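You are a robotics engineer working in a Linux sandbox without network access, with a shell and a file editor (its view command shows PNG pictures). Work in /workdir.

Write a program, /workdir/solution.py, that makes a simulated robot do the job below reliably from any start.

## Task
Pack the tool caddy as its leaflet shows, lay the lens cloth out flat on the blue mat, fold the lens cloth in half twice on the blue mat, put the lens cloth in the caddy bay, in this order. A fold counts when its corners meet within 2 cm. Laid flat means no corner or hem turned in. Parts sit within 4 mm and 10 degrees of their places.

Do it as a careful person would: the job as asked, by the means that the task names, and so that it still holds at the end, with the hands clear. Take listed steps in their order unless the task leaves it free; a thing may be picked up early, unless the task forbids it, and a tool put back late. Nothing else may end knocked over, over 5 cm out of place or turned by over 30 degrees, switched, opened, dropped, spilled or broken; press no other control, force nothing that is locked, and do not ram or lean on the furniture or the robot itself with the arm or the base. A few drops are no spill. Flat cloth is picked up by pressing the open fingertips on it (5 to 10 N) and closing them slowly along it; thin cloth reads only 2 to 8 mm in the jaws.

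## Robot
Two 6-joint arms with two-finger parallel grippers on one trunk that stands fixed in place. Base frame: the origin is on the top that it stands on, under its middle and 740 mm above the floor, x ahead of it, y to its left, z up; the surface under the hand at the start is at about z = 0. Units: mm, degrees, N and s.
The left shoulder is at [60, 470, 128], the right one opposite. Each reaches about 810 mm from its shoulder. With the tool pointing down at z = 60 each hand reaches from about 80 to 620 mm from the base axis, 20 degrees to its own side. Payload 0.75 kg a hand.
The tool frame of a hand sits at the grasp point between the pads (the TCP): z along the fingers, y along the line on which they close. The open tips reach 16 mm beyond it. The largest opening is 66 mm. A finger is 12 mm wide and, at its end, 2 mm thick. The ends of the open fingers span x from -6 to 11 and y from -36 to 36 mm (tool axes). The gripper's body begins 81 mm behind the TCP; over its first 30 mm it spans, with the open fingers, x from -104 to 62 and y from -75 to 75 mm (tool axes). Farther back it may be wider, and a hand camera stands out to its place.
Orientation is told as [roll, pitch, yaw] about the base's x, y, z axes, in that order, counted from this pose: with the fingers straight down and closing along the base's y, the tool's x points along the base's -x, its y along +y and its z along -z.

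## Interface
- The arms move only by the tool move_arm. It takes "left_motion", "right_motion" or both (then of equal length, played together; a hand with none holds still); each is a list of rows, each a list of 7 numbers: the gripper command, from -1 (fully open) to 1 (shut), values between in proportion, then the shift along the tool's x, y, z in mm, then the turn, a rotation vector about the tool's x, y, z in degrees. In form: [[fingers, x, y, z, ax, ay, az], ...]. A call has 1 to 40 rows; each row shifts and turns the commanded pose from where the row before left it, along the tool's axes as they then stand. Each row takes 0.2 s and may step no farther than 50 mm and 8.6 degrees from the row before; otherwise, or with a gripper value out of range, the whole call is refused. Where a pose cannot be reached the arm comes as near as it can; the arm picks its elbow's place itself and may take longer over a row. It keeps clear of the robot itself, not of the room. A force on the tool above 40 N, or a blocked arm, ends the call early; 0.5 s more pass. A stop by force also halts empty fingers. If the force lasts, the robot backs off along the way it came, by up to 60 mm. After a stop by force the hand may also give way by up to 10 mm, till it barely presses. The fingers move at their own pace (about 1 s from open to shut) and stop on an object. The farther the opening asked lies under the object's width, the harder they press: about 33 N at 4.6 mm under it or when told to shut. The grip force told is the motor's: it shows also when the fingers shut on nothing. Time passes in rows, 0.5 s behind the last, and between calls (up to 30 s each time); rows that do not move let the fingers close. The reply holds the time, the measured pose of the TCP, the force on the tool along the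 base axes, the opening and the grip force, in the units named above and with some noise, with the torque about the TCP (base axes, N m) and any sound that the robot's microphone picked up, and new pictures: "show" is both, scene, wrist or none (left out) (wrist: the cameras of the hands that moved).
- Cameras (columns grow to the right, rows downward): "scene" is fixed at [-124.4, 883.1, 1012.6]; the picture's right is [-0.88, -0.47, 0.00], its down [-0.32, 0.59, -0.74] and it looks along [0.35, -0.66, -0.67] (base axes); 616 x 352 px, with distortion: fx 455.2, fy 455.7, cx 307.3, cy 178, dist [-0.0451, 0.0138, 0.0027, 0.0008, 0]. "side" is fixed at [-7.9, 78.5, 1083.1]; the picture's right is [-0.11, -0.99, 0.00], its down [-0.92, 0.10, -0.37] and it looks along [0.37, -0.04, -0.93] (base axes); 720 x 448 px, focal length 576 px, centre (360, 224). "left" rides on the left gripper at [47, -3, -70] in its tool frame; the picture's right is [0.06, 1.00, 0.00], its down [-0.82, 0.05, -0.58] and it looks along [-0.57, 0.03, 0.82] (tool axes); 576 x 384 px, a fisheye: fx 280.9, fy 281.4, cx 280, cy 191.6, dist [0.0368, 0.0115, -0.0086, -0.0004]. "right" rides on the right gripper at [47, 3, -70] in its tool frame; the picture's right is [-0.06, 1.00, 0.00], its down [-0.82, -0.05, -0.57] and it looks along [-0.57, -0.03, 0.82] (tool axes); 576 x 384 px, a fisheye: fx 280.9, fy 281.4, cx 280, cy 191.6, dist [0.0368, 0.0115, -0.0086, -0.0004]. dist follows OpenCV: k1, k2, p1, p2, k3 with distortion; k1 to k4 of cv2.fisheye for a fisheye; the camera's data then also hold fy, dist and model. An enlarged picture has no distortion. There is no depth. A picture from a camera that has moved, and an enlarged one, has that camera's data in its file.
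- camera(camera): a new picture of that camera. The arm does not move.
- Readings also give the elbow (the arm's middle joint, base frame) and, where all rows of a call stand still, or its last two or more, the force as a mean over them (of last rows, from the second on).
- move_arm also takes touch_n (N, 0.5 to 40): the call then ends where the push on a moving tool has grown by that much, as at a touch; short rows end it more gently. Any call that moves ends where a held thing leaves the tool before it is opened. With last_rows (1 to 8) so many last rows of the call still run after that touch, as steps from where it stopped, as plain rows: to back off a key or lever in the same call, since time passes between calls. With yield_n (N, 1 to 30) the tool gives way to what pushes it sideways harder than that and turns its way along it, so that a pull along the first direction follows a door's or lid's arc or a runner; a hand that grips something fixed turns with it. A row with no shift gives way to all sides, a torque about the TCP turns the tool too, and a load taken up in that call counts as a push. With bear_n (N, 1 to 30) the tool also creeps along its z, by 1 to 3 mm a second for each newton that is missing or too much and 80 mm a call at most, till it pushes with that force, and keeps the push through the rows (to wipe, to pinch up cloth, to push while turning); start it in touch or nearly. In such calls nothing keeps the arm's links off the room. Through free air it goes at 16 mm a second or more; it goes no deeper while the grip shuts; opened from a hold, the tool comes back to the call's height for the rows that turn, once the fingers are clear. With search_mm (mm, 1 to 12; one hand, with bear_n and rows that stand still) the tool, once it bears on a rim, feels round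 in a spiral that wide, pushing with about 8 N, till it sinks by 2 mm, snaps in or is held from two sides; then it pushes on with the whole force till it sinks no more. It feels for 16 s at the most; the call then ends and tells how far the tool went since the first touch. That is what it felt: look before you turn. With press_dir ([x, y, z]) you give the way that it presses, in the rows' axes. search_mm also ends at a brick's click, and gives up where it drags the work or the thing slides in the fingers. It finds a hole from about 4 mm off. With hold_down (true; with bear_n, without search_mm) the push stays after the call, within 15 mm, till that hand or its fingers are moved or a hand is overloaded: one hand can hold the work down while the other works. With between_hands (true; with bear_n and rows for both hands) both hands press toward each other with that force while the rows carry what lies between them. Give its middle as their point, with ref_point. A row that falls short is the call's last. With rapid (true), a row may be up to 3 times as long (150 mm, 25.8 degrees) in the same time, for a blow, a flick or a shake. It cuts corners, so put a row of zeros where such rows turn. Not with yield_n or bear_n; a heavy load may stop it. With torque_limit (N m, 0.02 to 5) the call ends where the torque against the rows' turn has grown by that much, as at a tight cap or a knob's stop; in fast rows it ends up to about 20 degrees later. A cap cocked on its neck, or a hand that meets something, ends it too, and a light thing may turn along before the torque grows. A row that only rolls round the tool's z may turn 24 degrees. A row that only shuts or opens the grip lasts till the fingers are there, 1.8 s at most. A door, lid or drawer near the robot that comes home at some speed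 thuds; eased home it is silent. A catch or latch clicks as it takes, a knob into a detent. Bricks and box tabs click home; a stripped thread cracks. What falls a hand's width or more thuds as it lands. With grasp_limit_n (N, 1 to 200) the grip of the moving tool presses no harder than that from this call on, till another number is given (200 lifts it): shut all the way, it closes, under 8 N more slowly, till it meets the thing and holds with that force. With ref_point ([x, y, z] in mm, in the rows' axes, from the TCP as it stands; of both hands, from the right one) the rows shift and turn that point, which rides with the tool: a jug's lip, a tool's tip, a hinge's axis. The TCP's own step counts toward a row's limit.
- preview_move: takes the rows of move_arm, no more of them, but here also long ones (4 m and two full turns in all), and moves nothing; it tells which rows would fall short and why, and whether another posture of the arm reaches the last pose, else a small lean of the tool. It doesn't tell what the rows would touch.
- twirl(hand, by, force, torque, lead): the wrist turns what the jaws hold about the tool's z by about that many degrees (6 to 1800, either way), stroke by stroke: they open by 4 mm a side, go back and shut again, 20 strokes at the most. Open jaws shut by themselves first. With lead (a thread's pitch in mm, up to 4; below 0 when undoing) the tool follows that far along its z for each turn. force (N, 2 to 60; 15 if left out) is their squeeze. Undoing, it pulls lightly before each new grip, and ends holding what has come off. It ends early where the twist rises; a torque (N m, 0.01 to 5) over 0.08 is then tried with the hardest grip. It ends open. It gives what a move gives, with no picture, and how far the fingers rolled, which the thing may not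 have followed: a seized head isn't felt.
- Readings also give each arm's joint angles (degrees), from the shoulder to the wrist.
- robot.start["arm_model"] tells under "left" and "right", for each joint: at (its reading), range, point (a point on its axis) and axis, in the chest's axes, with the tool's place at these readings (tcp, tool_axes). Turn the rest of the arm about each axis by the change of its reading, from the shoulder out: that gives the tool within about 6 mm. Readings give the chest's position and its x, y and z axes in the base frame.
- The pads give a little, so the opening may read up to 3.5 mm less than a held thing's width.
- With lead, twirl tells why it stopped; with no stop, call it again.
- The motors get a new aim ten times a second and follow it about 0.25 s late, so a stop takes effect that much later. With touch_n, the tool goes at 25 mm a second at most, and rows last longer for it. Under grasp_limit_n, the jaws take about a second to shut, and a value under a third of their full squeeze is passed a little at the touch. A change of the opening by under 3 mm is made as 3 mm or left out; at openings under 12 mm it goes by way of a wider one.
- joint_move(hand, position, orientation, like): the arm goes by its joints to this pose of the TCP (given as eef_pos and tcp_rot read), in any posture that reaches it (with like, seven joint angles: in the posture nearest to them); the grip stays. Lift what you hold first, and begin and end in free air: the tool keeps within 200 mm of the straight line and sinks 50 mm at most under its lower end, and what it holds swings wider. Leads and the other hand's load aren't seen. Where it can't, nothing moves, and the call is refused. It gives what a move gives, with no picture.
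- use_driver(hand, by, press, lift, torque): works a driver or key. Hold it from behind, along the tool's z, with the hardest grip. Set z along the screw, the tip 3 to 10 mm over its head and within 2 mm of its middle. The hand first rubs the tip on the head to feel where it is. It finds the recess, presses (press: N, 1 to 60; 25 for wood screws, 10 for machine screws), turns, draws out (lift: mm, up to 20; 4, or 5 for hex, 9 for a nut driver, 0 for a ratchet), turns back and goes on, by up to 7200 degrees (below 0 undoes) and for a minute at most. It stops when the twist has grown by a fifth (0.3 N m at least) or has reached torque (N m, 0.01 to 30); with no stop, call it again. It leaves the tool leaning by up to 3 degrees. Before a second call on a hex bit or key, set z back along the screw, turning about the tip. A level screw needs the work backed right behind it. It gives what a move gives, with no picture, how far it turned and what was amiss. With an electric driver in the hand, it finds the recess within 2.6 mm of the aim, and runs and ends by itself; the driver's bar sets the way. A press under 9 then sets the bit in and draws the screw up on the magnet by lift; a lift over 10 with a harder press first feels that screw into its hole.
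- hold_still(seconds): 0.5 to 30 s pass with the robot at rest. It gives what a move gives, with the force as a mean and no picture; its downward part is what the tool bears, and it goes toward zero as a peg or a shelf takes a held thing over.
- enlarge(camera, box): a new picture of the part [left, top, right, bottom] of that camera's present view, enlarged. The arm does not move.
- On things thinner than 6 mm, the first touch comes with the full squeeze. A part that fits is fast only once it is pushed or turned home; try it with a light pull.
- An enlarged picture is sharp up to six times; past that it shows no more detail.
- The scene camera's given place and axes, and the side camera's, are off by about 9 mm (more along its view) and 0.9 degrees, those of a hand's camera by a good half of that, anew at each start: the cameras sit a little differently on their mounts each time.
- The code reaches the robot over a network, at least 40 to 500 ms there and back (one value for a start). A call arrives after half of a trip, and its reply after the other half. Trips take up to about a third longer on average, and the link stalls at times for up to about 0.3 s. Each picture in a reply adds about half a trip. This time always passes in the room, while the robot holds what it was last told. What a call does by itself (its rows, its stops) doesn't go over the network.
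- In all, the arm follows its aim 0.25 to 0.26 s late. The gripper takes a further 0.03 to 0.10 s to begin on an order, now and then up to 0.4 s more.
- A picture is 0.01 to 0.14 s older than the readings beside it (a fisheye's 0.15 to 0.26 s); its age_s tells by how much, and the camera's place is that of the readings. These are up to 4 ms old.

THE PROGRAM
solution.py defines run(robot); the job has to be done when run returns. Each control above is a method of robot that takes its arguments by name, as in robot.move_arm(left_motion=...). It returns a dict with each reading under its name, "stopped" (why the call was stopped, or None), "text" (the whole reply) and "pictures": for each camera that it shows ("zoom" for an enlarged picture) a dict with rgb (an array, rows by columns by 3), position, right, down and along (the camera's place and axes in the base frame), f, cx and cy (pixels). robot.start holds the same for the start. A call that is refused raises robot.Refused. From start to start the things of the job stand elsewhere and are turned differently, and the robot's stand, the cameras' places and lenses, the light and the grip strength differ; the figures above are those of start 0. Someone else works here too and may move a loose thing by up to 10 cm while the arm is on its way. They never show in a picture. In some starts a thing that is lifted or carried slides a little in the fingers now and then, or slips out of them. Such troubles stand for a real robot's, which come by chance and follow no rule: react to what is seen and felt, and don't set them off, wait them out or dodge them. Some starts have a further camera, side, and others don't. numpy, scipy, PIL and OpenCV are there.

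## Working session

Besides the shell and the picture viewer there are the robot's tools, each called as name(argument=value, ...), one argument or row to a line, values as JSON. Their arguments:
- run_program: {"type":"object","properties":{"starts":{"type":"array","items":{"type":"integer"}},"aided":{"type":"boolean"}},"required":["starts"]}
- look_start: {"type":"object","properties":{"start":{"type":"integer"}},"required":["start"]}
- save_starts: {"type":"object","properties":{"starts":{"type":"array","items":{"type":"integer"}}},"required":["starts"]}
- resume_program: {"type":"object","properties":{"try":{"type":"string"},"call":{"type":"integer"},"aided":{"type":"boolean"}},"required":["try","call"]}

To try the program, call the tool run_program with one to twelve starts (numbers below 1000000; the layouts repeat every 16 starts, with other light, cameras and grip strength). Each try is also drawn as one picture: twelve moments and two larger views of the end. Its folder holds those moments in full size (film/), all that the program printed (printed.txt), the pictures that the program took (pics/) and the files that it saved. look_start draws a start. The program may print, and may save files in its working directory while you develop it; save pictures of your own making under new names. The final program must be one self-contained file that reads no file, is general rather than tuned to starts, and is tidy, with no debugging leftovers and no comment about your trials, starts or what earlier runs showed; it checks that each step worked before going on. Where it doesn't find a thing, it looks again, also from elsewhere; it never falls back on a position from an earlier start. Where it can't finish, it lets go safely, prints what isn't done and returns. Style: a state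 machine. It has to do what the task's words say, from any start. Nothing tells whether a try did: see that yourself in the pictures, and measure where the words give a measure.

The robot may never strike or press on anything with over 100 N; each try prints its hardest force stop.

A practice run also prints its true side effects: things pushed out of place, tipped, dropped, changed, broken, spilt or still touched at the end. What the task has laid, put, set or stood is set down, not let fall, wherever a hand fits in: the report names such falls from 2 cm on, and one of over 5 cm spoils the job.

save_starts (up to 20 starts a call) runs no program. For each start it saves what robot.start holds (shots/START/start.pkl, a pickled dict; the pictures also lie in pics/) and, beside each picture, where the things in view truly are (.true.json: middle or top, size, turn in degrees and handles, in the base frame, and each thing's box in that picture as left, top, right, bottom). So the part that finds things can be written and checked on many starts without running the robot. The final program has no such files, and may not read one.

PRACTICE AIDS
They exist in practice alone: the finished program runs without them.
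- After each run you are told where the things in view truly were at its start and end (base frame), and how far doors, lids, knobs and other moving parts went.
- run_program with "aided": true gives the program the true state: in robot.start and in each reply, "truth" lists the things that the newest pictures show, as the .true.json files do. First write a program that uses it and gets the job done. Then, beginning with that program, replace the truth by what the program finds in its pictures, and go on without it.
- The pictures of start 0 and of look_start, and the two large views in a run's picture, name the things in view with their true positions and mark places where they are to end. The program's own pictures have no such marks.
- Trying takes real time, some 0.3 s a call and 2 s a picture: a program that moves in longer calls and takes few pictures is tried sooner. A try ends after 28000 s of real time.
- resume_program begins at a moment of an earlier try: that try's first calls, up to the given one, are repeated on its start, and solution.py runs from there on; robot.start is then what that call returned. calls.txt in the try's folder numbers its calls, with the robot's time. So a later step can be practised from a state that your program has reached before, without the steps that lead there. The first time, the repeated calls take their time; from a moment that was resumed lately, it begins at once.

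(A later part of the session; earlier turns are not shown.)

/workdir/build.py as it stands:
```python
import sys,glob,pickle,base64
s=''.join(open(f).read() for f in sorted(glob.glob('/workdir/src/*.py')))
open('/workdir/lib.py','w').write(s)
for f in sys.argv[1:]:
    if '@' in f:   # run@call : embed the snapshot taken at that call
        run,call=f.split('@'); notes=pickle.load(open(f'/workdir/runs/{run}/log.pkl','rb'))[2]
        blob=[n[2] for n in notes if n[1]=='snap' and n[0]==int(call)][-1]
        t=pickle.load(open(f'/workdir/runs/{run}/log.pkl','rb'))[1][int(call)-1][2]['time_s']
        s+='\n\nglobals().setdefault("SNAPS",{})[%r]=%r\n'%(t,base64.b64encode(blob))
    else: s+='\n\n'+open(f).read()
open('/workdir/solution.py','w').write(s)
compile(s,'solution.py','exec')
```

```bash
cd /workdir && cat src/i_hands.py src/j_cloth.py
```

```text
# ---------------------------------------------------------------- handling the cloth

def along(angle):
    """Level unit vector of a heading."""
    return about_z(angle)[:, 0]


def at_height(point, height):
    return np.array([point[0], point[1], height], float)


@dataclass
class Station:
    """A place for the middle of the fingertips, and the height of their lowest corner."""

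    point: np.ndarray
    way: float                  # heading of the line on which the fingers close
    roll: float = 0.0           # of the fingers toward that heading
    opening: float = 0.0
    firm: bool = False          # the hand may not tilt any further to get there
    most_lean: float = 90.0
    lean_cost: float = 1.0

    def raised(self, height):
        return replace(self, point=self.point + height * UP)


def joined(*parts):
    """Tracks made of the given pieces, one after the other."""
    return {arm: [station for part in parts for station in part[arm]] for arm in parts[0]}


def first(tracks, count=1):
    return {arm: track[:count] for arm, track in tracks.items()}


@dataclass
class Hold:
    """How a hand holds the cloth: to which side of the closing line its camera looks, and its lean that way."""

    arm: Arm
    side: int
    lean: float

    def pose(self, station):
        yaw = station.way + 90 * self.side
        outward = unit(((station.point - self.arm.shoulder) @ about_z(yaw))[:2])
        lean = np.clip(self.lean, -station.most_lean, station.most_lean)
        for extra in range(0, 1 if station.firm else 41, 2):
            pose = fingers_at(station.point, yaw, lean + 0.6 * extra * outward[0],
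                              extra * outward[1] - self.side * station.roll, station.opening)
            if self.arm.at_ease(pose):
                break
        return pose


@dataclass
class Pinch:
    """The inner finger presses on the cloth and stays; the outer one sweeps the cloth up against it."""

    anchor: np.ndarray          # under the inner finger, at the height of the outer one
    way: float                  # heading from the outer finger to the inner one
    width: float
    depth: float                # of the anchor from the cloth's edge
    aside: float = 0.0          # how far to the left of a corner it lies, if it is near one
    stack: float = 0.0          # how much higher the inner finger lies
    draw: float = 0.0           # how far the inner finger first draws the upper layer back from the edge

    @classmethod
    def at_edge(cls, point, way, depth, aside, stack, draw=0.0):
        """The pinch that begins with the outer finger beside the cloth, so that it gathers all layers."""
        return cls(point + about_z(way) @ (depth, aside, 0), way, depth + 9 + 3 * (not aside and not draw), depth, aside, stack, draw)

    @classmethod
    def on_top(cls, outline, near, way, reach=60):
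        """The pinch nearest to a point at which both fingertips come down on the cloth; None if there is none."""
        middles, half = near + level(grid(span(reach, 2), span(reach, 2)), 0), 16 * along(way)
        middles = middles[np.minimum(outline.depth(middles - half), outline.depth(middles + half)) > 9]
        if not len(middles):
            return None
        return cls(middles[np.linalg.norm(middles - near, axis=1).argmin()] + half, way, 32.0, 41.0)

    @property
    def middle(self):
        return self.anchor - along(self.way) * self.width / 2

    @property
    def held(self):
        """How much cloth lies between the fingertips and the hem."""
        return self.depth + 0.7 * self.draw

    def margins(self, outline):
        """The depth and the place aside that this pinch has on an outline."""
        inward, left = along(self.way), along(self.way + 90)
        depth = (self.anchor - outline.edge(self.anchor, -inward)) @ inward
        if not self.aside:
            return np.array([depth, 0.0])
        middle = self.anchor - inward * min(self.width, depth) / 2 * (not self.draw)
        return np.array([depth, (middle - outline.edge(middle, -np.sign(self.aside) * left)) @ left])

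    def fitted(self, outline, deeper=0.0):
        """The same pinch, set at its depth and its place aside on an outline."""
        pinch = replace(self, anchor=self.anchor + np.sign(self.aside) * 8 * along(self.way + 90),
                        width=self.width + deeper, depth=self.depth + deeper)
        for _ in range(3):
            shift = (pinch.depth, pinch.aside) - pinch.margins(outline)
            pinch = replace(pinch, anchor=pinch.anchor + about_z(self.way)[:, :2] @ shift)
        return pinch if np.linalg.norm(pinch.anchor - self.anchor) < 20 else self

    def station(self, share=0.0, lift=0.0):
        """The fingers when they have closed by a share of the way."""
        width = self.width * (1 - share)
        slope = self.stack / max(width, 12.0)
        middle = self.anchor - along(self.way) * width / 2 * np.sqrt(1 - slope ** 2)
        return Station(middle + lift * UP, self.way, np.degrees(np.arcsin(slope)), width, firm=True,
                       lean_cost=8 if self.draw else 1)

    def shifted(self, inward):
        return replace(self, anchor=self.anchor + inward * along(self.way))

    def on_mat(self, mat):
        """The pinch, shortened so that the outer finger does not begin beside the mat and catch on its edge."""
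        outer = apply(inverse(mat), self.anchor - self.width * along(self.way))
        beyond = max(0.0, np.abs(outer[:2]).max() + 4 - MAT_HALF) * bool(self.stack)
        deeper = max(0.0, beyond - 8)
        return replace(self.shifted(deeper), width=self.width - beyond + deeper, depth=self.depth + deeper)

    def opened(self, by):
        """The pinch when the inner finger has drawn the upper layer that far back."""
        return replace(self.shifted(by), width=self.width + by)

    @property
    def closing(self):
        """The stations from the first touch until the fingers are shut.

        Where the outer finger bears the whole push, the hand trails, and its command leads by as much.
        """
        drawing = [replace(self.opened(min(by, self.draw)), stack=1.0).station()
                   for by in np.arange(0, self.draw + 8, 4.0) if self.draw]
        leading = self.opened(self.draw).shifted(6.0 * bool(self.draw))
        return drawing + [leading.station(share) for share in np.linspace(0, 1, int(leading.width / 4.5) + 1)]

    @property
    def lifted(self):
        """The shut fingers just off the table."""
        return self.shifted(self.draw if self.stack else -self.width / 2).station(1.0, 16)

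    @property
    def stations(self):
        return [self.station(), self.opened(self.draw).station(1.0), self.station(lift=HOVER)]


@dataclass
class Stroke:
    """One fingertip holds the upper layer down; the other slides away from it and smooths that layer."""

    end: np.ndarray             # where the cloth's edge is to lie, at the height of what it lies on
    way: float
    layers: int

    def station(self, width, lift=0.0):
        slope = 0.3 * LAYER * self.layers / max(width, 20.0)
        middle = self.end + along(self.way) * (10 - WIDEST + width / 2) + (0.55 * LAYER * self.layers + lift) * UP
        return Station(middle, self.way, np.degrees(np.arcsin(slope)), width, firm=True)

    @property
    def stations(self):
        return [self.station(12, HOVER), self.station(12), self.station(WIDEST), self.station(WIDEST, HOVER)]


HOVER = 45.0


def arm_gap(first, second):
    """Least distance between two arms, each given as (arm, tool pose, opening)."""
    forearms = []
    for arm, pose, _ in (first, second):
        joints = arm.calibration.joints(arm.side, pose)
        way = (about_z(joints[0]) @ about_y(joints[1] + joints[2]))[:, 2]
        forearms.append(pose[:3, 3] - HAND_LENGTH * pose[:3, 2] - np.linspace(0, FOREARM, 11)[:, None] * way)
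    solids = [hand_solids(pose, opening) for _, pose, opening in (first, second)]
    return min(clearance(hand_points(*first[1:]), solids[1]), clearance(forearms[0], solids[1]) - 32,
               clearance(forearms[1], solids[0]) - 32,
               np.linalg.norm(forearms[0][:, None] - forearms[1], axis=2).min() - 64)


class Hands:
    """Plans and plays what one hand, or both together, do with the cloth.

    A track is a list of stations; the tracks of both hands are equally long.
    """

    def __init__(self, place, large, small):
        self.place, self.large, self.small = place, large, small
        self.holds = {}

    def _options(self, arm, track, sides):
        """The holds with which an arm reaches all of a track, with their cost and poses."""
        for side, lean in itertools.product(sides, span(40, 4)):
            hold, poses = Hold(arm, side, lean), []
            for station in track:
                poses.append(hold.pose(station))
                if not arm.at_ease(poses[-1]):
                    break
            else:
                twists = [arm.twist(pose) for pose in poses]
                if np.abs(twists).max() < 163 and np.abs(np.diff(twists)).max() < 100:
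                    tilt = max(180 - tilt_of(pose) for pose in poses)
                    yield track[0].lean_cost * lean ** 2 + tilt ** 2 / 2 + abs(twists[0]), hold, poses

    def _room(self, arm, track, poses):
        return min(min(hand_gap(pose, station.opening, self.large, self.small) + 6, arm.foot_gap(pose, station.opening),
                       apply(pose, HAND_POINTS)[:, 2].min() - 4) for station, pose in zip(track, poses))

    def plan(self, *choices, sides=None):
        """Chooses the easiest holds for any of some sets of tracks, and tells for which; None if there are none."""
        plans = [(sum(option[0] for option in options), number, options) for number, tracks in enumerate(choices)
                 for options in itertools.product(*(self._options(arm, track, (sides[arm],) if sides else (1, -1))
                                                    for arm, track in tracks.items()))]
        plans.sort(key=lambda plan: plan[0])
        room = {}
        for margin in (18, 12, 7):
            for _, number, options in plans:
                tracks = choices[number]
                for _, hold, poses in options:
                    if id(hold) not in room:
                        room[id(hold)] = self._room(hold.arm, tracks[hold.arm], poses)
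                if min(room[id(hold)] for _, hold, _ in options) < margin:
                    continue
                moments = zip(*([(hold.arm, pose, station.opening) for station, pose in zip(tracks[hold.arm], poses)]
                                for _, hold, poses in options))
                if len(options) == 1 or all(arm_gap(*moment) > margin for moment in moments):
                    self.holds = {hold.arm: hold for _, hold, _ in options}
                    return number
        return None

    def lead(self, tracks, pace=18.0, shifts=None, **options):
        """Leads the hands along their tracks; where they press on something, shifted, and one row to a station."""
        paths = {arm: [arm.pose] for arm in tracks}
        grips = {arm: [arm.grip] for arm in tracks}
        for stations in zip(*tracks.values()):
            goals = {arm: (moved(self.holds[arm].pose(station), shifts[arm] if shifts else 0),
                           1 - 2 * station.opening / WIDEST) for arm, station in zip(tracks, stations)}
            count = 1 if shifts else max(max(len(arm.line(paths[arm][-1], pose, pace)), int(abs(grip - grips[arm][-1]) / 0.4))
                                         for arm, (pose, grip) in goals.items())
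            for arm, (pose, grip) in goals.items():
                paths[arm] += arm.line(paths[arm][-1], pose, pace, count=count)
                grips[arm] += np.linspace(grips[arm][-1], grip, count + 1)[1:].tolist()
        return self.place.follow({arm: path[1:] for arm, path in paths.items()}, free=not shifts,
                                 grips={arm: values[1:] for arm, values in grips.items()}, **options)

    def reach(self, stations):
        """Brings the hands to stations above the cloth, and gives the picture of each."""
        for arm, station in stations.items():
            pose = self.holds[arm].pose(station)
            arm.set_opening(station.opening)
            if np.linalg.norm(step_between(arm.pose, pose)) > 100:
                back = unit((arm.shoulder - station.point) * (1, 1, 0)) * 50 * (len(stations) > 1)
                self.place.travel(arm, arm.eased(moved(pose, back + 50 * UP)))
        self.lead({arm: [station] for arm, station in stations.items()}, 25, look=True)
        return {arm: self.place.look(arm) for arm in stations}

    def choose(self, track):
        """The nearest hand that can follow a track alone, with the other one out of its way; None if neither can."""
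        place = self.place
        for arm in sorted((place.left, place.right), key=lambda arm: np.linalg.norm(arm.tip - track[0].point)):
            if self.plan({arm: track}) is not None:
                place.make_room(arm, track[0].point)
                return arm
        return None

    def slide(self, arm, track):
        """Presses the fingertips on the cloth, and draws it along with them."""
        self.reach({arm: track[0].raised(HOVER)})
        self.lead({arm: [track[0].raised(2)]}, 10)
        path = arm.through([self.holds[arm].pose(station) for station in track[1:]], 10)
        self.place.follow({arm: [arm.pose] * 6 + path}, free=False, look=True, bear_n=4, press_dir=(-arm.pose[2, :3]).tolist())
        arm.lose_aim()
        self.place.move(arm, raised(arm.pose, HOVER), pace=10, free=False)

    def nudge(self, start, shift):
        """Draws a point of the upper layer along with shut fingers."""
        for firm, shoulder in itertools.product((True, False), (self.place.left.shoulder, self.place.right.shoulder)):
            track = [Station(point, heading(start - shoulder) + 90, firm=firm) for point in (start, start + shift)]
            arm = self.choose(track)
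            if arm:
                return self.slide(arm, track)

    def press(self, tracks, force):
        """Presses the fingertips on the cloth. Gives the shift with which each hand's command keeps that up."""
        self.lead({arm: [station.raised(6)] for arm, (station,) in tracks.items()}, 10)
        self.lead(tracks, shifts={arm: -(1 + 3 / arm.stiffness) * UP for arm in tracks})
        shifts = {arm: (arm.pose - self.holds[arm].pose(station))[:3, 3]
                  - np.clip(4.0, force / arm.stiffness, 12 / arm.stiffness) * UP for arm, (station,) in tracks.items()}
        self.lead(tracks, shifts=shifts)
        return shifts

    def pinch(self, pinches):
        """Gathers the cloth between the fingers and lifts it a little."""
        tracks = {arm: pinch.closing for arm, pinch in pinches.items()}
        shifts = self.press(first(tracks), 9.0)
        if any(pinch.stack for pinch in pinches.values()):
            count = max(map(len, tracks.values()))
< truncated lines 306-557 >
...lf.DRAG * share, 5 * self.facing[arm], 0),
                                  most_lean=24 + 16 * share ** 2) for share in np.linspace(0, 1, 12)]
        return down, flat

    def lay(self):
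        """Lays the hanging cloth out on the mat, and draws it flat."""
        hands = self.hands
        if hands.plan(joined(*self.laying(CLOTH - 50)), sides=self.facing) is None:
            raise Failed("the mat is out of reach")
        down, flat = self.laying(self.stretch())
        hands.lead(down, 22, look=True)
        hands.wipe(flat, 8.0)
        hands.withdraw()
        return self.inspect

    def inspect(self):
        """Checks that the cloth lies flat: it covers its whole square, right into the corners."""
        outline = self.overview(self.on_mat(self.NEAR_HEM + CLOTH / 2, self.RIGHT_HEM + CLOTH / 2), MAT_TOP + LAYER / 2)
        self.shape = square, half = outline.rectangle((CLOTH / 2 + 1, CLOTH / 2 + 1))
        rim = apply(square, level(np.vstack([rectangle(half, 4.0)[0], grid((-1, 1), (-1, 1)) * half]), 0))
        self.flaw = rim[outline.depth(rim).argmin()]
        self.lacking = -float(outline.depth(self.flaw))
        lenience = self.tries["turn over"] + self.tries["smooth"] / 2
        if self.lacking < 11 + lenience and outline.area > (0.995 - 0.005 * lenience) * CLOTH ** 2:
            return self.fold_once
        return self.smooth if self.lacking < 25 and self.tries["smooth"] < 3 else self.turn_over

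    def smooth(self):
        """Draws the hem out where it falls short of the square, or strokes a turned corner open."""
        self.tries["smooth"] += 1
        outline, square = self.outline, self.shape[0]
        edge = outline.points[np.linalg.norm(outline.points - self.flaw, axis=1).argmin()]
        x, y = np.sign(apply(inverse(square), self.flaw)[:2])
        corner = outline.corner(yaw_of(square) + 90 * (1 + x), x * y, edge)
        blunt = corner is not None and corner.missing > 6 and apart(corner.point, self.flaw) < 25
        if blunt and self.tries["smooth"] % 2:
            self.hands.smooth(Stroke(at_height(corner.point, MAT_TOP), heading(corner.point - edge), 1))
        else:
            self.hands.nudge(outline.inside(edge, 9), (self.flaw - edge) * (1 + 2 / self.lacking))
        return self.inspect

    def draw_left(self, ahead):
        """Draws the cloth away from the caddy by its left hem, that far from the near corner."""
        self.attempt("draw left", 5, "the cloth's hem is out of reach")
        place = self.on_mat(self.NEAR_HEM + ahead, self.RIGHT_HEM + CLOTH + 8 * self.tries["draw left"])
        corner = self.outline.corner(self.ahead, -1)
        start = self.outline.inside(corner.inward(ahead, 0), 14)
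        self.hands.nudge(start, (place - corner.inward(ahead, 0)) * (1, 1, 0))
        return self.inspect

    def turn_over(self):
        """Takes the near hem, which trailed and so lies clean, and lays the cloth out again on its other face."""
        hands, outline = self.hands, self.outline
        corners = {self.left: outline.corner(self.ahead, -1), self.right: outline.corner(self.ahead, 1)}
        if outline.in_view < 0.93 and self.tries["draw left"] < 2:
            return self.draw_left(0)
        way = heading(corners[self.left].point - corners[self.right].point) - 90
        self.pinches = {arm: Pinch.at_edge(at_height(corner.point, MAT_TOP), way, 28, 12 * corner.side, 1.5)
                        for arm, corner in corners.items()}
        self.ways, self.left_stub = dict.fromkeys(corners, self.ahead), 12
        rising = {arm: [Station(at_height(pinch.anchor - 10 * along(way), 70), way)] for arm, pinch in self.pinches.items()}
        hem = self.place.mat @ upright(self.NEAR_HEM + CLOTH + 10, self.RIGHT_HEM + CLOTH - 12)
        over = self.landing(self.pinches, hem, {self.left: 0, self.right: 24 - CLOTH}, 1)[0]
        if hands.plan(joined(self.pinching, rising, self.draping(CLOTH - 28), over)) is None:
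            return self.draw_left(0)
        self.attempt("turn over", 5, "the cloth could not be laid out flat")
        self.tries["smooth"] = 0
        if not self.take():
            self.put_back()
            return self.draw_left(0)
        hands.lead(rising, 16)
        gap = self.stretch()
        places = {self.left: 0, self.right: -gap}
        hands.lead(joined(self.draping(gap), first(self.landing(self.pinches, hem, places, 1)[0], 2)), 22)
        self.lay_on(hem, places, 1)
        return self.inspect

    # ------------------------------------------------------------ folding

    def landing(self, pinches, hem, places, layers):
        """Tracks that lay the pinched hem down and let it go, and strokes that smooth it where it was held.

        It is to lie along the y axis of a pose, with the hands at their places on that axis. A fold comes in low,
        so that its last stretch draws it taut.
        """
        way, low, roll = yaw_of(hem), 7 + 2 * layers, 3 * layers
        carry = ((-100, 78), (-70, 50), (-34, low + 7)) if layers > 1 else ((-90, 85), (-58, 64), (-20, low + 19))
        steps = [(ahead, z, roll, 0) for ahead, z in carry]
        steps += [(0, low, roll, 0), (11, low, 20, 22), (16, low + 5, 20, 28), (16, HOVER, 10, 28)]
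        tracks = {arm: [Station(at_height(apply(hem, (ahead - pinch.held, places[arm], 0)), z), way, *fingers, most_lean=28)
                        for ahead, z, *fingers in steps] for arm, pinch in pinches.items()}
        return tracks, {arm: Stroke(at_height(apply(hem, (0, places[arm], 0)), MAT_TOP), way, layers) for arm in pinches}

    def lay_on(self, hem, places, layers, creased=None):
        """Lays down the hem that the hands carry, and smooths its ends, but for a creased one."""
        hands = self.hands
        tracks, strokes = self.landing(self.pinches, hem, places, layers)
        hands.lead({arm: track[2:4] for arm, track in tracks.items()}, 14, look=True)
        hands.lead({arm: track[4:] for arm, track in tracks.items()}, 8, look=True)
        hands.withdraw()
        for arm, stroke in strokes.items():
            if arm is not creased:
                hands.smooth(stroke)
        hands.withdraw()

    @staticmethod
    def mirrored(pinches, hem):
        """The places on the free hem that lie straight across from the pinches; any others would skew the fold."""
        return {arm: apply(inverse(hem), pinch.anchor)[1] for arm, pinch in pinches.items()}

    def fold_once(self):
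        """Takes the right hem by its corners, draws the cloth toward the caddy, and folds it over to the left."""
        self.attempt("fold once", 4, "the cloth could not be folded")
        hands, outline = self.hands, self.outline
        way = yaw_of(self.shape[0]) + 90
        fitted = outline.hem(self.shape[0] @ upright(0, CLOTH / 2, 90))
        hem = upright(*fitted[:2, 3], way)
        goal = self.place.mat @ upright(self.NEAR_HEM + CLOTH / 2, self.FOLDED_HEM, 90)
        choices = []
        for arms in itertools.permutations((self.left, self.right)):
            pinches = {arm: Pinch.at_edge(at_height(outline.corner(way, side).point, MAT_TOP), way, 28, 12 * side, 1.5)
                       for arm, side in zip(arms, (-1, 1))}
            pull = {arm: [Station(at_height(pinch.anchor - 10 * along(way), 55), way),
                          Station(at_height(apply(goal @ upright(22, 0) @ inverse(hem), pinch.anchor), 90), yaw_of(goal))]
                    for arm, pinch in pinches.items()}
            over = self.landing(pinches, goal @ upright(24, 0), self.mirrored(pinches, hem), 2)[0]
            choices.append((joined({arm: pinch.stations for arm, pinch in pinches.items()}, pull, over), pinches, pull))
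        number = hands.plan(*(choice[0] for choice in choices))
        if number is None:
            return self.draw_left(CLOTH / 2)
        _, self.pinches, pull = choices[number]
        if not self.take():
            self.put_back()
            return self.inspect
        places = self.mirrored(self.pinches, hem)
        hands.lead(joined(pull, first(self.landing(self.pinches, goal, places, 2)[0], 2)), 16, look=True)
        seen = self.trace([self.place.look(arm) for arm in self.pinches], goal[:3, 3], 190, outline.height)
        self.lower = seen.hem(goal @ upright(11, 0)) @ inverse(fitted) @ hem
        # The less the cloth has followed, the less of it is held in the fingers.
        lag = apply(inverse(goal), self.lower[:3, 3])[0]
        self.lay_on(self.lower @ upright(self.FIRST_OVERSHOOT + lag / 2, 0), places, 2)
        return self.check_first_fold

    def worst_miss(self, length):
        """A spot near that end of the folded hem which misses the lower hem most, and by how much it does.

        A layer that overshoots shows in the outline; one that falls short leaves the lower layer too long.
        """
        outline, ahead, ends = self.outline, self.lower[:3, 0], []
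        for side in (-1, 1):
            corner, outward = apply(self.lower, (0, side * length / 2, 0)), side * self.lower[:3, 1]
            inside = corner - 24 * ahead - 18 * outward
            hem, crease = outline.edge(inside, ahead), outline.edge(inside, -ahead)
            beyond = (hem - corner) @ ahead
            if beyond < 5:
                beyond = min(0.0, CLOTH - 2 - 2 * apart(hem, crease))
            ends.append((inside, beyond * ahead + max(0.0, (outline.edge(inside, outward) - corner) @ outward - 2) * outward))
        return max(ends, key=lambda end: np.linalg.norm(end[1]))

    def check_first_fold(self):
        """Checks that the corners meet, and draws the upper layer along where they do not."""
        outline = self.overview(self.on_mat(self.NEAR_HEM + CLOTH / 2, self.FOLDED_HEM - CLOTH / 4), MAT_TOP + LAYER)
        self.shape = outline.rectangle((CLOTH / 2, CLOTH / 4), give=10)
        spot, miss = self.worst_miss(CLOTH)
        if np.linalg.norm(miss) < (14 if self.tries["even out"] < 3 else 26):
            return self.fold_twice
        self.attempt("even out", 5, "the corners of the cloth's first fold do not meet")
        self.hands.nudge(outline.inside(at_height(spot + miss, outline.height), 14), -miss)
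        return self.check_first_fold

    def fold_twice(self):
        """Takes both layers at the far end and folds them over to the near end, crease on crease."""
        self.attempt("fold twice", 4, "the cloth could not be folded a second time")
        hands, outline = self.hands, self.outline
        strip = self.shape[0]
        way = heading(np.subtract(*(outline.edge(apply(strip, (x, 0, 0)), -strip[:3, 1]) for x in (-90, 90))))
        hem = upright(*outline.edge(strip[:3, 3], along(way))[:2], way)
        corners = {arm: at_height(outline.corner(way, side).point, MAT_TOP) for arm, side in self.facing.items()}
        for aside, stack in itertools.product((32, 26, 18), (1.5, 0.3)):
            self.pinches = {self.left: Pinch.at_edge(corners[self.left], way, 25, aside, 2.4, 6),
                            self.right: Pinch.at_edge(corners[self.right], way, 28, -10, stack)}
            rising = {arm: [Station(at_height(pinch.anchor + ahead * along(way), z), way, 10) for ahead, z in ((22, 40), (60, 74))]
                      for arm, pinch in self.pinches.items()}
            over = self.landing(self.pinches, hem @ upright(self.SECOND_OVERSHOOT, 0), self.mirrored(self.pinches, hem), 4)[0]
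            if hands.plan(joined(self.pinching, rising, over)) is not None:
                break
        else:
            raise Failed("the folded cloth's far end is out of reach")
        if not self.take() or not self.lifts_clear(first(rising)):
            self.put_back()
            return self.check_first_fold
        hands.lead(joined({arm: track[1:] for arm, track in rising.items()}, first(over, 2)), 16)
        self.lower = hem
        self.lay_on(hem @ upright(self.SECOND_OVERSHOOT, 0), self.mirrored(self.pinches, hem), 4, creased=self.right)
        return self.check_second_fold

    def check_second_fold(self):
        middle = apply(self.lower, (-CLOTH / 4, 0, 0))
        self.shape = self.overview(middle, MAT_TOP + 2 * LAYER, CLOTH / 2).rectangle((CLOTH / 4, CLOTH / 4), give=10)
        if not self.tries["stow"] and np.linalg.norm(self.worst_miss(CLOTH / 2)[1]) > 40:
            raise Failed("the corners of the cloth's second fold do not meet")
        return self.stow

    # ------------------------------------------------------------ putting away

    def stow(self):
        """Takes the packet by its last fold, which holds all layers, and draws it over the caddy's wall into the bay."""
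        self.attempt("stow", 5, "the cloth could not be put in the bay")
        place, hands, arm = self.place, self.hands, self.right
        packet, _ = self.shape
        way = yaw_of(packet) + 180
        spine = self.outline.edge(packet[:3, 3], packet[:3, 0])
        pinch = Pinch.at_edge(at_height(spine, MAT_TOP), way, 18 + 2 * self.tries["stow"], 0, 2.5)
        self.pinches = {arm: pinch}
        wall = apply(place.caddy, (BAY_MIDDLE[0], CADDY_HALF[1], 0))
        end = apply(place.caddy, (BAY_MIDDLE[0], -48, 0))
        route = ((pinch.anchor + (65, -8, 0), 5, 22), (wall + (-12, 69, 0), 18, 30), (wall + (26, 24, 0), 34, 46),
                 (wall + (28, -26, 0), 56, 52), (wall + (15, -86, 0), 79, 46), (end + (8, 35, 0), 87, 34), (end, 92, 18))
        drag = {arm: [Station(at_height(point, z), way - turned, 18, most_lean=max(0, 45 - turned / 2))
                      for point, turned, z in route]}
        letting_go = {arm: [replace(drag[arm][-1], opening=26), replace(drag[arm][-1], point=at_height(end, 70), opening=26)]}
        if hands.plan(joined(self.pinching, {arm: drag[arm][:-2]})) is None:
            raise Failed("the folded cloth is out of reach")
        place.park(self.left)
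        # A thin reading means that only the outer layer is held, which the carry would draw off the others.
        if not self.take(1) or (arm.opening < 2.3 and self.tries["stow"] < 3):
            self.put_back()
            return self.check_second_fold
        hands.lead(drag, 15, look=True)
        hands.lead(letting_go, 15)
        hands.withdraw()
        return self.check_bay

    def check_bay(self):
        """Checks that none of the cloth hangs over the bay's walls, and takes the hands away."""
        bay = self.place.caddy @ upright(*BAY_MIDDLE)
        points = apply(inverse(bay), self.overview(bay[:3, 3], BAY_FLOOR + 3 * LAYER, CLOTH / 2).points)[:, :2]
        over = np.sign(points) * np.maximum(np.abs(points) - BAY_HALF - 8, 0)
        if over.any():
            self.attempt("draw in", 3, "the cloth hangs out of its bay")
            shift = -(over.max(0) + over.min(0))
            self.hands.nudge(at_height(self.outline.middle, BAY_FLOOR + LAYER), self.place.caddy[:3, :2] @ (shift + 10 * np.sign(shift)))
            return self.check_bay
        for arm in (self.left, self.right):
            self.place.park(arm)
        return None
```

```bash
cd /workdir && sed -n 300,335p src/i_hands.py; sed -n 1,225p src/j_cloth.py
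```

```text
    def pinch(self, pinches):
        """Gathers the cloth between the fingers and lifts it a little."""
        tracks = {arm: pinch.closing for arm, pinch in pinches.items()}
        shifts = self.press(first(tracks), 9.0)
        if any(pinch.stack for pinch in pinches.values()):
            count = max(map(len, tracks.values()))
            self.lead({arm: (track[:1] * count + track)[-count:] for arm, track in tracks.items()}, shifts=shifts)
        else:
            self.place.grip(list(pinches), 0, rows=7)
        self.lead({arm: [pinch.lifted] for arm, pinch in pinches.items()}, 8, look=True)

    def wipe(self, tracks, force):
        """Presses the fingertips on the cloth, leads them along their tracks there, and lifts them."""
        self.lead(tracks, shifts=self.press(first(tracks), force))
        self.lead({arm: [track[-1].raised(HOVER)] for arm, track in tracks.items()}, 9, look=True)

    def smooth(self, stroke):
        """Plays a stroke, if a hand can get there."""
        arm = self.choose(stroke.stations)
        if arm:
            self.reach({arm: stroke.station(12).raised(HOVER)})
            self.wipe({arm: [stroke.station(width) for width in np.linspace(12, WIDEST, 13)]}, 6.0)

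    @property
    def holding(self):
        """The hands that have cloth between their shut fingers."""
        return [arm for arm in self.holds if arm.grip > 0.9 and 0.9 < arm.opening < 12]

    def withdraw(self):
        """Lifts the hands and takes them apart."""
        paths = {}
        for arm in self.holds:
            up = arm.eased(raised(arm.pose, max(10.0, 120 - arm.pose[2, 3])))
            back = arm.eased(moved(up, unit((arm.shoulder - up[:3, 3]) * (1, 1, 0)) * 50 + 20 * UP))
            paths[arm] = arm.line(arm.pose, up, 0, count=4) + arm.line(up, back, 0, count=2)
        self.place.follow(paths)


# ---------------------------------------------------------------- the cloth

class Cloth:
    """The states that lay the cloth out on the mat, fold it twice, and put it in the bay."""

    NEAR_HEM, RIGHT_HEM, FOLDED_HEM = -144.0, -128.0, -37.0     # places on the mat
    DRAPING = ((145, 250), (195, 205), (285, 140))      # x and z of the hands, from where the cloth hangs clear of the caddy
    DRAG = 62.0             # how far the laid cloth is drawn along to smooth it
    FETCHED_HEM = -55.0     # heading of the left hem when the cloth lies between the caddy and the arm's foot
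    FIRST_OVERSHOOT, SECOND_OVERSHOOT = 8.5, 8.0     # how far beyond the free hem a hem is laid: it springs back

    def __init__(self, place, packing):
        self.place, self.packing = place, packing
        self.left, self.right = place.left, place.right
        self.hands = self.outline = self.pinches = None
        self.ways = self.left_stub = None       # how the hands carry a hem, and how much of it is left of the left one
        self.shape = self.lower = None          # the rectangle that the cloth covers, and the hem that a fold is laid on
        self.flaw = self.lacking = None         # where the laid cloth falls short of its square, and by how much
        self.tries = Counter()

    def attempt(self, what, most, complaint):
        self.tries[what] += 1
        if self.tries[what] > most:
            raise Failed(complaint)

    def on_mat(self, x, y, z=MAT_TOP):
        return apply(self.place.mat, (x, y, z))

    @property
    def ahead(self):
        """Heading of the mat's sides that run away from the robot."""
        return yaw_of(self.place.mat)

    # ------------------------------------------------------------ looking

    def trace(self, pictures, middle, reach, height, cell=1.25):
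        solids = [self.packing.fixed[-1]] + self.packing.bodies() if height < BAY_FLOOR else self.packing.bodies()
        return Outline(pictures, middle, reach, height, solids, cell)

    def overview(self, middle, height, size=CLOTH, enough=0.98):
        """Looks at the cloth from above with the nearer hand, until all of its outline has been seen."""
        place = self.place
        on_mat = middle[1] > place.caddy[1, 3] + CADDY_HALF[1]
        arm = self.left if on_mat else self.right
        place.make_room(arm, middle)
        arm.set_opening(WIDEST)
        pictures = []
        for distance, ahead in ((170 + size, -28), (130 + size, -18), (80 + size, -8), (50 + size, 6)):
            poses = [gaze(middle, distance, self.ahead + yaw, ahead, slant=30) for yaw in (0, 90, -90, 180)]
            for pose in sorted(poses, key=lambda pose: abs(arm.twist(pose) - arm.joints[5])):
                if not arm.reaches(pose) or hand_gap(pose, WIDEST, place.furniture) < 20:
                    continue
                picture = place.view(arm, pose)
                if on_mat:
                    yellow = blurred(picture.colours["yellow"], 3)
                    place.locator.mat(picture, lambda points: sample(yellow, picture.project(points)) > 0.05)
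                pictures.append(picture)
                self.outline = self.trace(pictures, middle, size / 2 + 110, height)
                if self.outline.area > 4000 and (self.outline.in_view > enough or len(pictures) > 2):
                    return self.outline
        raise Failed("the cloth is not where it was put")

    # ------------------------------------------------------------ taking hold

    def refitted(self, pinch, picture, misses):
        """The pinch as it is to be made, given a picture from above it; None if the cloth is no longer about there."""
        close = self.trace([picture], pinch.anchor, 90, self.outline.height)
        if not pinch.stack:
            inward = unit((close.middle - pinch.middle) * (1, 1, 0))
            return Pinch.on_top(close, pinch.middle + 5 * bool(misses) * inward, pinch.way, 20)
        if self.outline.matches(close, pinch.anchor):
            return pinch.fitted(self.outline, 4 * bool(misses)).on_mat(self.place.mat)
        return None

    def take(self, attempts=3):
        """Makes the pinches, each a little deeper if it misses. Tells whether all hands hold the cloth."""
        hands = self.hands
        for misses in range(attempts):
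            empty = {arm: pinch for arm, pinch in self.pinches.items() if arm not in hands.holding}
            if not empty:
                break
            pictures = hands.reach({arm: pinch.station(lift=HOVER) for arm, pinch in empty.items()})
            empty = {arm: self.refitted(pinch, pictures[arm], misses) for arm, pinch in empty.items()}
            if None in empty.values():
                return False
            self.pinches.update(empty)
            hands.pinch(empty)
        return len(hands.holding) == len(self.pinches)

    def lifts_clear(self, tracks):
        """Lifts the pinched hem, and tells whether no layer has stayed behind on the mat."""
        self.hands.lead(tracks, 16, look=True)
        spots = np.vstack([np.linspace(*(pinch.shifted(inward).anchor for pinch in self.pinches.values()), 12) for inward in (0, 6)])
        return len(self.hands.holding) == 2 and all(cloth_at(self.place.look(arm), spots).sum() < 3 for arm in self.pinches)

    def put_back(self):
        """Lets the cloth go where it was taken."""
        tracks = {arm: [pinch.station(1.0, 6), pinch.station(0.0, 6), pinch.station(0.0, HOVER)]
                  for arm, pinch in self.pinches.items() if arm in self.hands.holding}
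        if tracks:
            self.hands.lead(tracks, 12)
        self.hands.withdraw()

    @property
    def facing(self):
        """The sides with which the hands' cameras face each other while they carry a hem ahead of the cloth."""
        return {self.left: 1, self.right: -1}

    @property
    def pinching(self):
        return {arm: pinch.stations for arm, pinch in self.pinches.items()}

    # ------------------------------------------------------------ laying out

    def find(self):
        """Looks over the table for the cloth."""
        place = self.place
        beside_mat = block((-200, 200), (MAT_HALF + 15, 500), (0, 12), 500).placed(place.mat)
        walls = [solid.placed(place.caddy) for solid in ROUND_BAY]
        self.hands = Hands(place, place.furniture + walls + [beside_mat], self.packing.bodies())
        self.right.set_opening(WIDEST)
        pictures = []
        for (x, y), yaw, ahead in self.packing.SURVEY[2:]:
            pictures.append(place.view(self.right, gaze((x, y, 0), 330, yaw, ahead)))
            outline = self.trace(pictures, (350, place.right_edge + 350), 420, LAYER, cell=4.0)
            if outline.area > 12000 and outline.in_view > 0.6:
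                self.overview(outline.middle, LAYER, enough=0.9)
                return self.fetch
        raise Failed("the cloth was not found")

    def fetch(self):
        """Slides the cloth by its left hem round the arm's foot, until the left hand reaches that hem's near corner."""
        self.attempt("fetch", 4, "the cloth could not be brought within reach of both hands")
        place, hands, arm = self.place, self.hands, self.right
        foot = arm.shoulder * (1, 1, 0)
        corner = self.outline.corner(-25, -1)
        spots = (np.array([length, -22, 0]) for length in range(45, 200, 5))
        spot = next(spot for spot in spots if np.linalg.norm(apply(corner.pose, spot) - foot) > 190 + 10 * self.tries["fetch"])
        gate = apply(place.caddy, (-CADDY_HALF[0], -CADDY_HALF[1], 0))
        y = self.left.shoulder[1] - 622
        goal = upright(gate[0] - max(50, (y - gate[1] + 12) / np.tan(np.radians(-self.FETCHED_HEM))), y, self.FETCHED_HEM, LAYER)
        start, entry = apply(corner.pose, spot), apply(goal, spot + (95, -12, 0))
        between = (start + entry) / 2 - foot
        route = [(start, yaw_of(corner.pose)), (apply(goal, spot), self.FETCHED_HEM)]
        if start[1] < entry[1]:
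            route[1:1] = [(foot + between * max(1, 195 / np.linalg.norm(between)), (route[0][1] + self.FETCHED_HEM) / 2),
                          (entry, self.FETCHED_HEM)]
        track = [Station(at_height(point, LAYER), way, opening=44, firm=True) for point, way in route]
        if hands.plan({arm: track}) is None:
            raise Failed("the cloth's hem is out of reach")
        hands.slide(arm, track)
        self.overview(apply(goal, (130, -30, 0)), LAYER, enough=0.95)
        return self.lift

    def draping(self, gap):
        """Tracks that hang the cloth in front of the mat by a hem held that wide, and begin to draw it onto the mat."""
        left = min(self.on_mat(0, self.RIGHT_HEM + CLOTH - self.left_stub)[1], self.right.shoulder[1] + 545 + gap)
        return {arm: [Station(np.array([x, y, z]), self.ways[arm]) for x, z in self.DRAPING]
                for arm, y in ((self.left, left), (self.right, left - gap))}

    def stretch(self):
        """Hangs the cloth in front of the mat and draws the held hem straight. Tells how far apart the hands hold it."""
        wanted = gap = min(apart(*(pinch.middle for pinch in self.pinches.values())), CLOTH - 30) - 4
        self.hands.lead(first(self.draping(gap)), 22, look=True)
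        while wanted < CLOTH - 22 and wanted - gap < 4:
            wanted += 8
            self.hands.lead(first(self.draping(wanted)), shifts={arm: np.zeros(3) for arm in self.pinches})
            gap = apart(self.left.tip, self.right.tip)
        return gap - 3

    def rising(self, hem):
        """Tracks that lift the fetched hem, which runs along that heading, and turn it across the robot's front."""
        self.ways = {arm: self.ahead + pinch.way - hem - 90 for arm, pinch in self.pinches.items()}
        gap = min(apart(*(pinch.middle for pinch in self.pinches.values())), CLOTH - 30) - 4
        middle = np.array([self.DRAPING[0][0] + 20, self.left.shoulder[1] - 660, self.DRAPING[0][1]])
        return {arm: [Station(at_height(pinch.middle + (0, 15, 0), 70), pinch.way),
                      Station(middle + self.facing[arm] * gap / 2 * along(100), self.ways[arm] + 10, most_lean=24)]
                for arm, pinch in self.pinches.items()}

    def lift(self):
        """Takes the left hem by its near corner and as far along as the right hand can, and lifts the cloth."""
        self.attempt("lift", 9, "the cloth could not be picked up")
        hands, outline = self.hands, self.outline
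        near, far = (at_height(outline.corner(self.FETCHED_HEM + turned, side).point, LAYER / 2)
                     for turned, side in ((-85, 1), (-70, -1)))
        hem = heading(far - near)
        left = Pinch.on_top(outline, near, -163)
        if left is None or hands.plan({self.left: left.stations}, sides=self.facing) is None:
            return self.fetch
        for share, skew in itertools.product((1.0, 0.85, 0.7)[:1 + self.tries["free hem"]], (0, 20, -20)):
            self.pinches = {self.left: left, self.right: Pinch.on_top(outline, near + share * (far - near), hem - 90 + skew)}
            if self.pinches[self.right] and hands.plan(joined(self.pinching, self.rising(hem)), sides=self.facing) is not None:
                break
        else:
            self.tries["free hem"] += 1
            hands.nudge(outline.inside(far - 25 * along(hem), 30 + 10 * self.tries["free hem"]), 45 * along(hem - 100))
            return self.look_again
        if not self.take():
            self.put_back()
            return self.look_again
        self.left_stub = (self.pinches[self.left].middle - near) @ along(hem) - 25
        hands.lead(self.rising(hem), 26, look=True)
        return self.lay

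    def look_again(self):
        self.overview(self.outline.middle, LAYER, enough=0.95)
        return self.lift

    def laying(self, gap):
        """Tracks that lay the held hem down backward, short of its place; and tracks that then press on it,
        draw the gathered cloth out with the outer fingers, and pull the hem straight and along to its place."""
        down, flat = self.draping(gap), {}
        for arm, pinch in self.pinches.items():
            way, y = self.ways[arm], down[arm][0].point[1]
            end = np.array([self.on_mat(self.NEAR_HEM + CLOTH - 24, 0)[0], y, MAT_TOP + LAYER / 2]) + 16 * along(way)
            pinch = replace(pinch, anchor=end - (self.DRAG, 0, 0), way=way)
            down[arm] += [Station(at_height(pinch.anchor + (ahead, 0, 0), z), way, most_lean=24)
                          for ahead, z in ((-10, 88), (34, 54), (28, 34), (8, 16))]
            flat[arm] = [replace(pinch.station(share), most_lean=24) for share in np.linspace(1, 0, 8)]
            flat[arm] += [replace(flat[arm][-1], point=pinch.middle + (self.DRAG * share, 5 * self.facing[arm], 0),
                                  most_lean=24 + 16 * share ** 2) for share in np.linspace(0, 1, 12)]
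        return down, flat
```

```bash
cd /workdir && cat dryc.py; python3 build.py dev/log.py dev/why.py dev/full.py dev/x10.py; cat dev/x10.py; cat dev/full.py dev/log.py dev/why.py
```

```text
"""dry run of the cloth states with a scripted outline"""
from fake import *
import fake,os,time
def room(w):
    w.backdrop=[s.placed(w.caddy) for s in (S.LEAFLET,S.WALL)]; w.right_edge=w.caddy[1,3]-470; return w
S.begin=lambda robot:room(fake.begin(robot)); S.Logged.save=lambda s:0; S.FROM=os.environ.get('FROM','find'); S.Locator.mat=lambda *a:None
class Flat:
    def __init__(self,poly):
        self.camera=frame((300,0,1e5)); im=np.zeros((2000,2000),np.float32); cv2.fillPoly(im,[np.round(np.array(poly)[:,:2]+1000).astype(np.int32)],1); self.colours={'yellow':im}
    def shows(self,p): return np.ones(len(p),bool)
    def project(self,p): return p[:,:2]+1000
def box(x0,x1,y0,y1): return [(x0,y0),(x1,y0),(x1,y1),(x0,y1)]
def trace(c,pictures,middle,reach,height,cell=1.25):
    import inspect
    names=[f.function for f in inspect.stack()]; m=c.place.mat[1,3]; x=370+c.NEAR_HEM
    C=[t for t in c.place.robot.start['truth'] if t['name']=='lens cloth'][0]['own_corners']
    if 'find' in names or 'fetch' in names and 'take' not in names and c.right.tip[1]<-300 and not getattr(c,'slid',0): poly=C
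    elif 'fetch' in names or ('lift' in names or 'look_again' in names) and c.tries['lift']<4: c.slid=1; x0={90:105,140:145,190:160}[round(m)]; poly=apply(upright(x0,-152,-48),level([(0,0),(240,0),(240,-150),(0,-200)],0))
    elif 'inspect' in names or 'turn_over' in names or 'fold_once' in names and 'take' in names or 'smooth' in names: poly=box(x,x+240,m+c.RIGHT_HEM,m+c.RIGHT_HEM+240)
    elif 'fold_once' in names: poly=box(x,x+240,m-200,m+c.FOLDED_HEM)
    elif 'check_first_fold' in names or 'fold_twice' in names: poly=box(x,x+242,m+c.FOLDED_HEM-119,m+c.FOLDED_HEM)
    elif 'check_bay' in names or 'square_up' in names: poly=box(420,540,m-340,m-220)
    else: poly=box(x,x+120,m+c.FOLDED_HEM-119,m+c.FOLDED_HEM)
    if 'fetch' in names: c.slid=1
    return S.Outline([Flat(poly)],middle,reach,height,(),cell)
S.Cloth.trace=trace; S.cloth_at=lambda p,s:np.zeros(len(s),bool)
fetch=S.Cloth.fetch
def fetch2(c): c.slid=1; return fetch(c)
fetch2.__name__='fetch'; S.Cloth.fetch=fetch2
for s in map(int,sys.argv[1:]):
    print('=====',s); S.LOG['f']=open(f'tmp/dry{s}.txt','w'); S.run(Fake(s))
def corner_near(w,p):
    t=true_cloth(w)
    return '' if t is None else ' '.join(ints(q) for q in t[0] if np.linalg.norm(q-p)<45)
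spy(Hands,'smooth',lambda h,r,s:say('    stroke layers',s.layers,'end',ints(s.end),'|',corner_near(h.place,s.end)))
spy(Cloth,'lifts_clear',lambda c,r,*a:say('    lifts clear',r))
def nudge2(h,start,shift,f=Hands.nudge):
    f(h,start,shift); say('    nudge',ints(start),ints(shift),'tip',*[ints(a.tip) for a in h.holds],'|',cloth_line(h.place))
Hands.nudge=nudge2
spy(Cloth,'worst_miss',lambda c,r,*a:say('    miss',ints(r[1]),'at',ints(r[0]),'lower',ints(c.lower[:2,3]),'%.1f'%yaw_of(c.lower)))
def spy(cls,name,show):
    f=getattr(cls,name)
    def g(self,*a,**k):
        r=f(self,*a,**k)
        try: show(self,r,*a)
        except Exception: say('spy',name,traceback.format_exc()[-200:])
        return r
    g.__name__=name; setattr(cls,name,g)
def ints(v): return ','.join('%d'%round(x) for x in np.ravel(v))
def true_cloth(w):
    for name,kw,r in LOG['robot'].calls[::-1][:3]:
        c=truth(r,'lens cloth')
        if c:
            maty=round((w.mat[1,3]-40)/50)*50+40; C=apply(w.mat@inverse(upright(370,maty)),np.array(c[0]['own_corners'],float))
            return C,c[0]['lies_open'],c[0]['top_z']
def cloth_line(w):
    t=true_cloth(w); return '' if t is None else ' '.join(ints(p) for p in t[0])+' open %.2f top %d'%t[1:]
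def held_line(p,r,picture):
    g=p.grasp; say('    held in_hand',(inverse(PADS)@g.in_hand)[:3,3].round(1),g.in_hand[:3,2].round(3),'open',p.arm.opening,'off',p.offset.round(1))
    LOG['robot'].note('held',p.part.pocket,picture.tool,picture.camera,g.in_hand.copy())
spy(Packing,'see_held',held_line)
spy(Packing,'see_caddy',lambda p,r,*a:say('    caddy',r and (r.matches,round(r.share,2),r.change.round(1)),'bias',((p.bias@p.arm.pose)-p.arm.pose)[:3,3].round(1)))
spy(Packing,'observe',lambda p,r,*a:say('    seen',r,' '.join('%.2f'%q.score for q in p.loose)))
spy(Body,'settle',lambda b,r,arm,pose:say('    settle',r,(arm.pose-pose)[:3,3].round(1),step_between(arm.pose,pose)[3:].round(1)))
spy(Cloth,'overview',lambda c,o,*a:(say('  overview area %.3f in view %.2f'%(o.area/CLOTH**2,o.in_view),'| true',cloth_line(c.place)),LOG['robot'].note('outline',o.points.astype(np.float32),true_cloth(c.place))))
spy(Pinch,'fitted',lambda q,r,*a:say('    fitted',r if r is None else (r.anchor-q.anchor)[:2].round(1),'G%.0f aside %.0f'%(q.depth,q.aside)))
spy(Hands,'plan',lambda h,r,*a:say('  plan',r,r is not None and [(x.arm.side[0],x.side,int(x.lean)) for x in h.holds.values()]))
spy(Hands,'press',lambda h,r,st,*a:say('    press',*['%s F%s off %s tilt %s'%(a.side[0],ints(a.force),(a.pose-h.holds[a].pose(s))[:3,3].round(1),step_between(h.holds[a].pose(s),a.pose)[3:5].round(1)) for a,(s,) in st.items()]))
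spy(Hands,'pinch',lambda h,r,ps:say('    pinch',*['%s at %s G%d o%.1f'%(a.side[0],ints(p.anchor),p.depth,a.opening) for a,p in ps.items()]))
def lead_line(h,r,tracks,*a):
    if 'pictures' in h.place.reply and h.place.reply['pictures'] or len(next(iter(tracks.values())))==1 and next(iter(tracks.values()))[0].point[2]>200:
        say('    lead',*['%s %s o%.1f F%s'%(a.side[0],ints(a.tip),a.opening,ints(a.force)) for a in tracks],'|',cloth_line(h.place) if h.place.reply['pictures'] else '')
spy(Hands,'lead',lead_line)
def drive(w,p,c,state):
    while state:
        name=state.__name__; owner=state.__self__; t0=time.process_time()
        if owner is c or name=='choose': w.robot.note('state',name); snap(w)
        if owner is c: say('>>',name)
        try: state=state()
        except Failed as e:
            say('FAILED',e); print('FAILED',e)
            if owner is c and name=='turn_over' and c.outline.area>0.88*CLOTH**2: state=c.fold_once; continue
            if owner is c: break
            w.grip([w.right],WIDEST); w.park(w.right); state=c.find; continue
        g=p.grasp; extra=''
        if owner is p:
            if name in('choose','approach') and g and p.part and p.part.pose is not None:
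                T=g.tool(p.part.pose); extra=f'at {p.part.pose[:3,3].round(1)} yaw {yaw_of(T@frame(rotation=POINTING_DOWN)):.0f} lean {180-tilt_of(T):.0f} open {g.opening:.0f}'
            if name in('align','insert','sink'): extra=f'off {p.offset.round(1)} F {p.arm.force}'
            if name=='press_home': extra=f'proud {p.proud:.1f}'
            say(name,p.part and p.part.pocket,extra,'t=%d cpu=%.1f'%(w.reply['time_s'],time.process_time()-t0))
        else:
            if name=='inspect': extra='area %.3f '%(c.outline.area/CLOTH**2)+'lacking %.1f at %s'%(c.lacking,ints(c.flaw))
            if name in('check_first_fold','check_second_fold'): extra='shape %s %.1f %s'%(ints(c.shape[0][:2,3]),yaw_of(c.shape[0]),(2*c.shape[1]).round(1))
            say('<<',name,extra,'t=%d cpu=%.1f'%(w.reply['time_s'],time.process_time()-t0))
            if name in globals().get('STOP',()): break
    print({k if isinstance(k,str) else k[0]+'*':v for k,v in (p.tries+c.tries).items() if v>1},int(w.reply['time_s']))
def setup(robot):
    w=begin(robot); p=Packing(w,None); c=Cloth(w,p); p.then=c.find
    if 'FROM' in globals():
        for part in p.parts: part.packed,part.pose=True,w.caddy@part.seats()[0]
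        c.hands=Hands(w,w.furniture+[s.placed(w.caddy) for s in ROUND_BAY]+[block((-200,200),(MAT_HALF+15,500),(0,12),500).placed(w.mat)],p.bodies())
    return w,p,c
def trial(robot):
    w,p,c=setup(robot); state=p.survey
    if 'FROM' in globals():
        state=getattr(c,FROM)
        if FROM=='lift': c.overview(c.on_mat(-20,-15),3)
        if FROM=='fold_twice':
            state=c.check_first_fold; w.look(w.left); C=true_cloth(w)[0]; c.lower=upright(*(C[0]+C[1])[:2]/2,heading(C[1]-C[0])+90)
    drive(w,p,c,state)
def why(h,r,*choices):
    if r is not None: return
    for tracks in choices:
        for arm,track in tracks.items():
            for side in (1,-1):
                out=[]
                for st in track:
                    ok=[(lean,Hold(arm,side,lean).pose(st)) for lean in span(40,4)]; ok=[(l,P) for l,P in ok if arm.at_ease(P) and abs(arm.twist(P))<163]
                    good=[l for l,P in ok if h._room(arm,[st],[P])>7]
                    out.append('%d..%d'%(min(good),max(good)) if good else 'room' if ok else 'reach')
                say('  why',arm.side,side,' '.join(out))
            say('  why pts',' '.join(ints(st.point) for st in track))
if "WHY" in globals(): spy(Hands,"plan",why)
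def inspect2(c,f=Cloth.inspect):
    r=f(c)
    if 'FORCE_TURN' in globals() and r.__name__=='fold_once' and not c.tries['turn over']: say('  would fold now'); return c.turn_over
    return r
inspect2.__name__='inspect'; Cloth.inspect=inspect2
import pickle, time, base64, traceback
LOG={}
def say(*a):
    if 'f' not in LOG: LOG['f']=open('say.txt','w')
    print('[%d]'%len(LOG['robot'].calls),*a,file=LOG['f'],flush=True)
class Logged:
    def __init__(self, robot):
        self._robot=robot; self.start=robot.start; self.Refused=robot.Refused; self.calls=[]; self.notes=[]
    def __getattr__(self, name):
        def call(**kw):
            r=getattr(self._robot,name)(**kw)
            slim=dict(r); slim['pictures']={k:{**v,'rgb':int(v['rgb'].sum())} for k,v in r.get('pictures',{}).items()}
            self.calls.append((name,kw,slim))
            if r.get('stopped') or 'out of reach' in r['text']: say('  call',name,'stopped:',(r['stopped'] or 'OUT OF REACH')[:90])
            return r
        return call
    def note(self,*a): self.notes.append((len(self.calls),)+a)
    def save(self):
        pickle.dump((dict(self.start),self.calls,self.notes),open('log.pkl','wb'))
def snapshot(body):
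    return dict(room=(body.right_edge,), cal=body.calibration.__dict__, arms={a.side:(a.aim,a.grip,a.friction.__dict__) for a in (body.left,body.right)})
def restore(robot,snap):
    body=Workplace.__new__(Workplace); body.robot=robot; body.reply=robot.start
    body.calibration=Calibration.__new__(Calibration); body.calibration.__dict__.update(snap['cal'])
    body.left,body.right=(Arm(robot,body.calibration,s) for s in ('left','right'))
    for a in (body.left,body.right):
        a.aim,a.grip,f=snap['arms'][a.side]; a.friction.__dict__.update(f); a.lost=False
    body.locator=Locator(body.calibration)
    body.backdrop=[s.placed(body.caddy) for s in (LEAFLET,WALL)]; body.right_edge=body.caddy[1,3]-470
    return body
def snap(body,tag=''):
    body.robot.note('snap',pickle.dumps(snapshot(body))); pass
def begin(robot):
    if 'SNAPS' in globals(): return restore(robot,pickle.loads(base64.b64decode(SNAPS[min(SNAPS,key=lambda t:abs(t-robot.start['time_s']))])))
    w=Workplace(robot); w.get_ready(); snap(w); return w
def shot(w,box=None,cam='side'):
    r=w.robot.enlarge(camera=cam,box=box) if box else w.robot.camera(camera=cam)
    c=truth(r,'lens cloth')
    if c: print(' [%d]'%len(w.robot.calls),' '.join('%d,%d,%d'%tuple(p) for p in c[0]['own_corners']),c[0]['lies_open'],int(c[0]['top_z']))
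    return c[0] if c else None
def truth(reply,name):
    return [t for t in (reply.get('truth') or []) if t['name']==name]
def run(robot):
    np.set_printoptions(suppress=True,precision=2,linewidth=200)
    robot=LOG['robot']=Logged(robot)
    try: trial(robot)
    except Exception: say(traceback.format_exc()); print(traceback.format_exc()[-300:])
    finally: robot.save()
WHY=1
```

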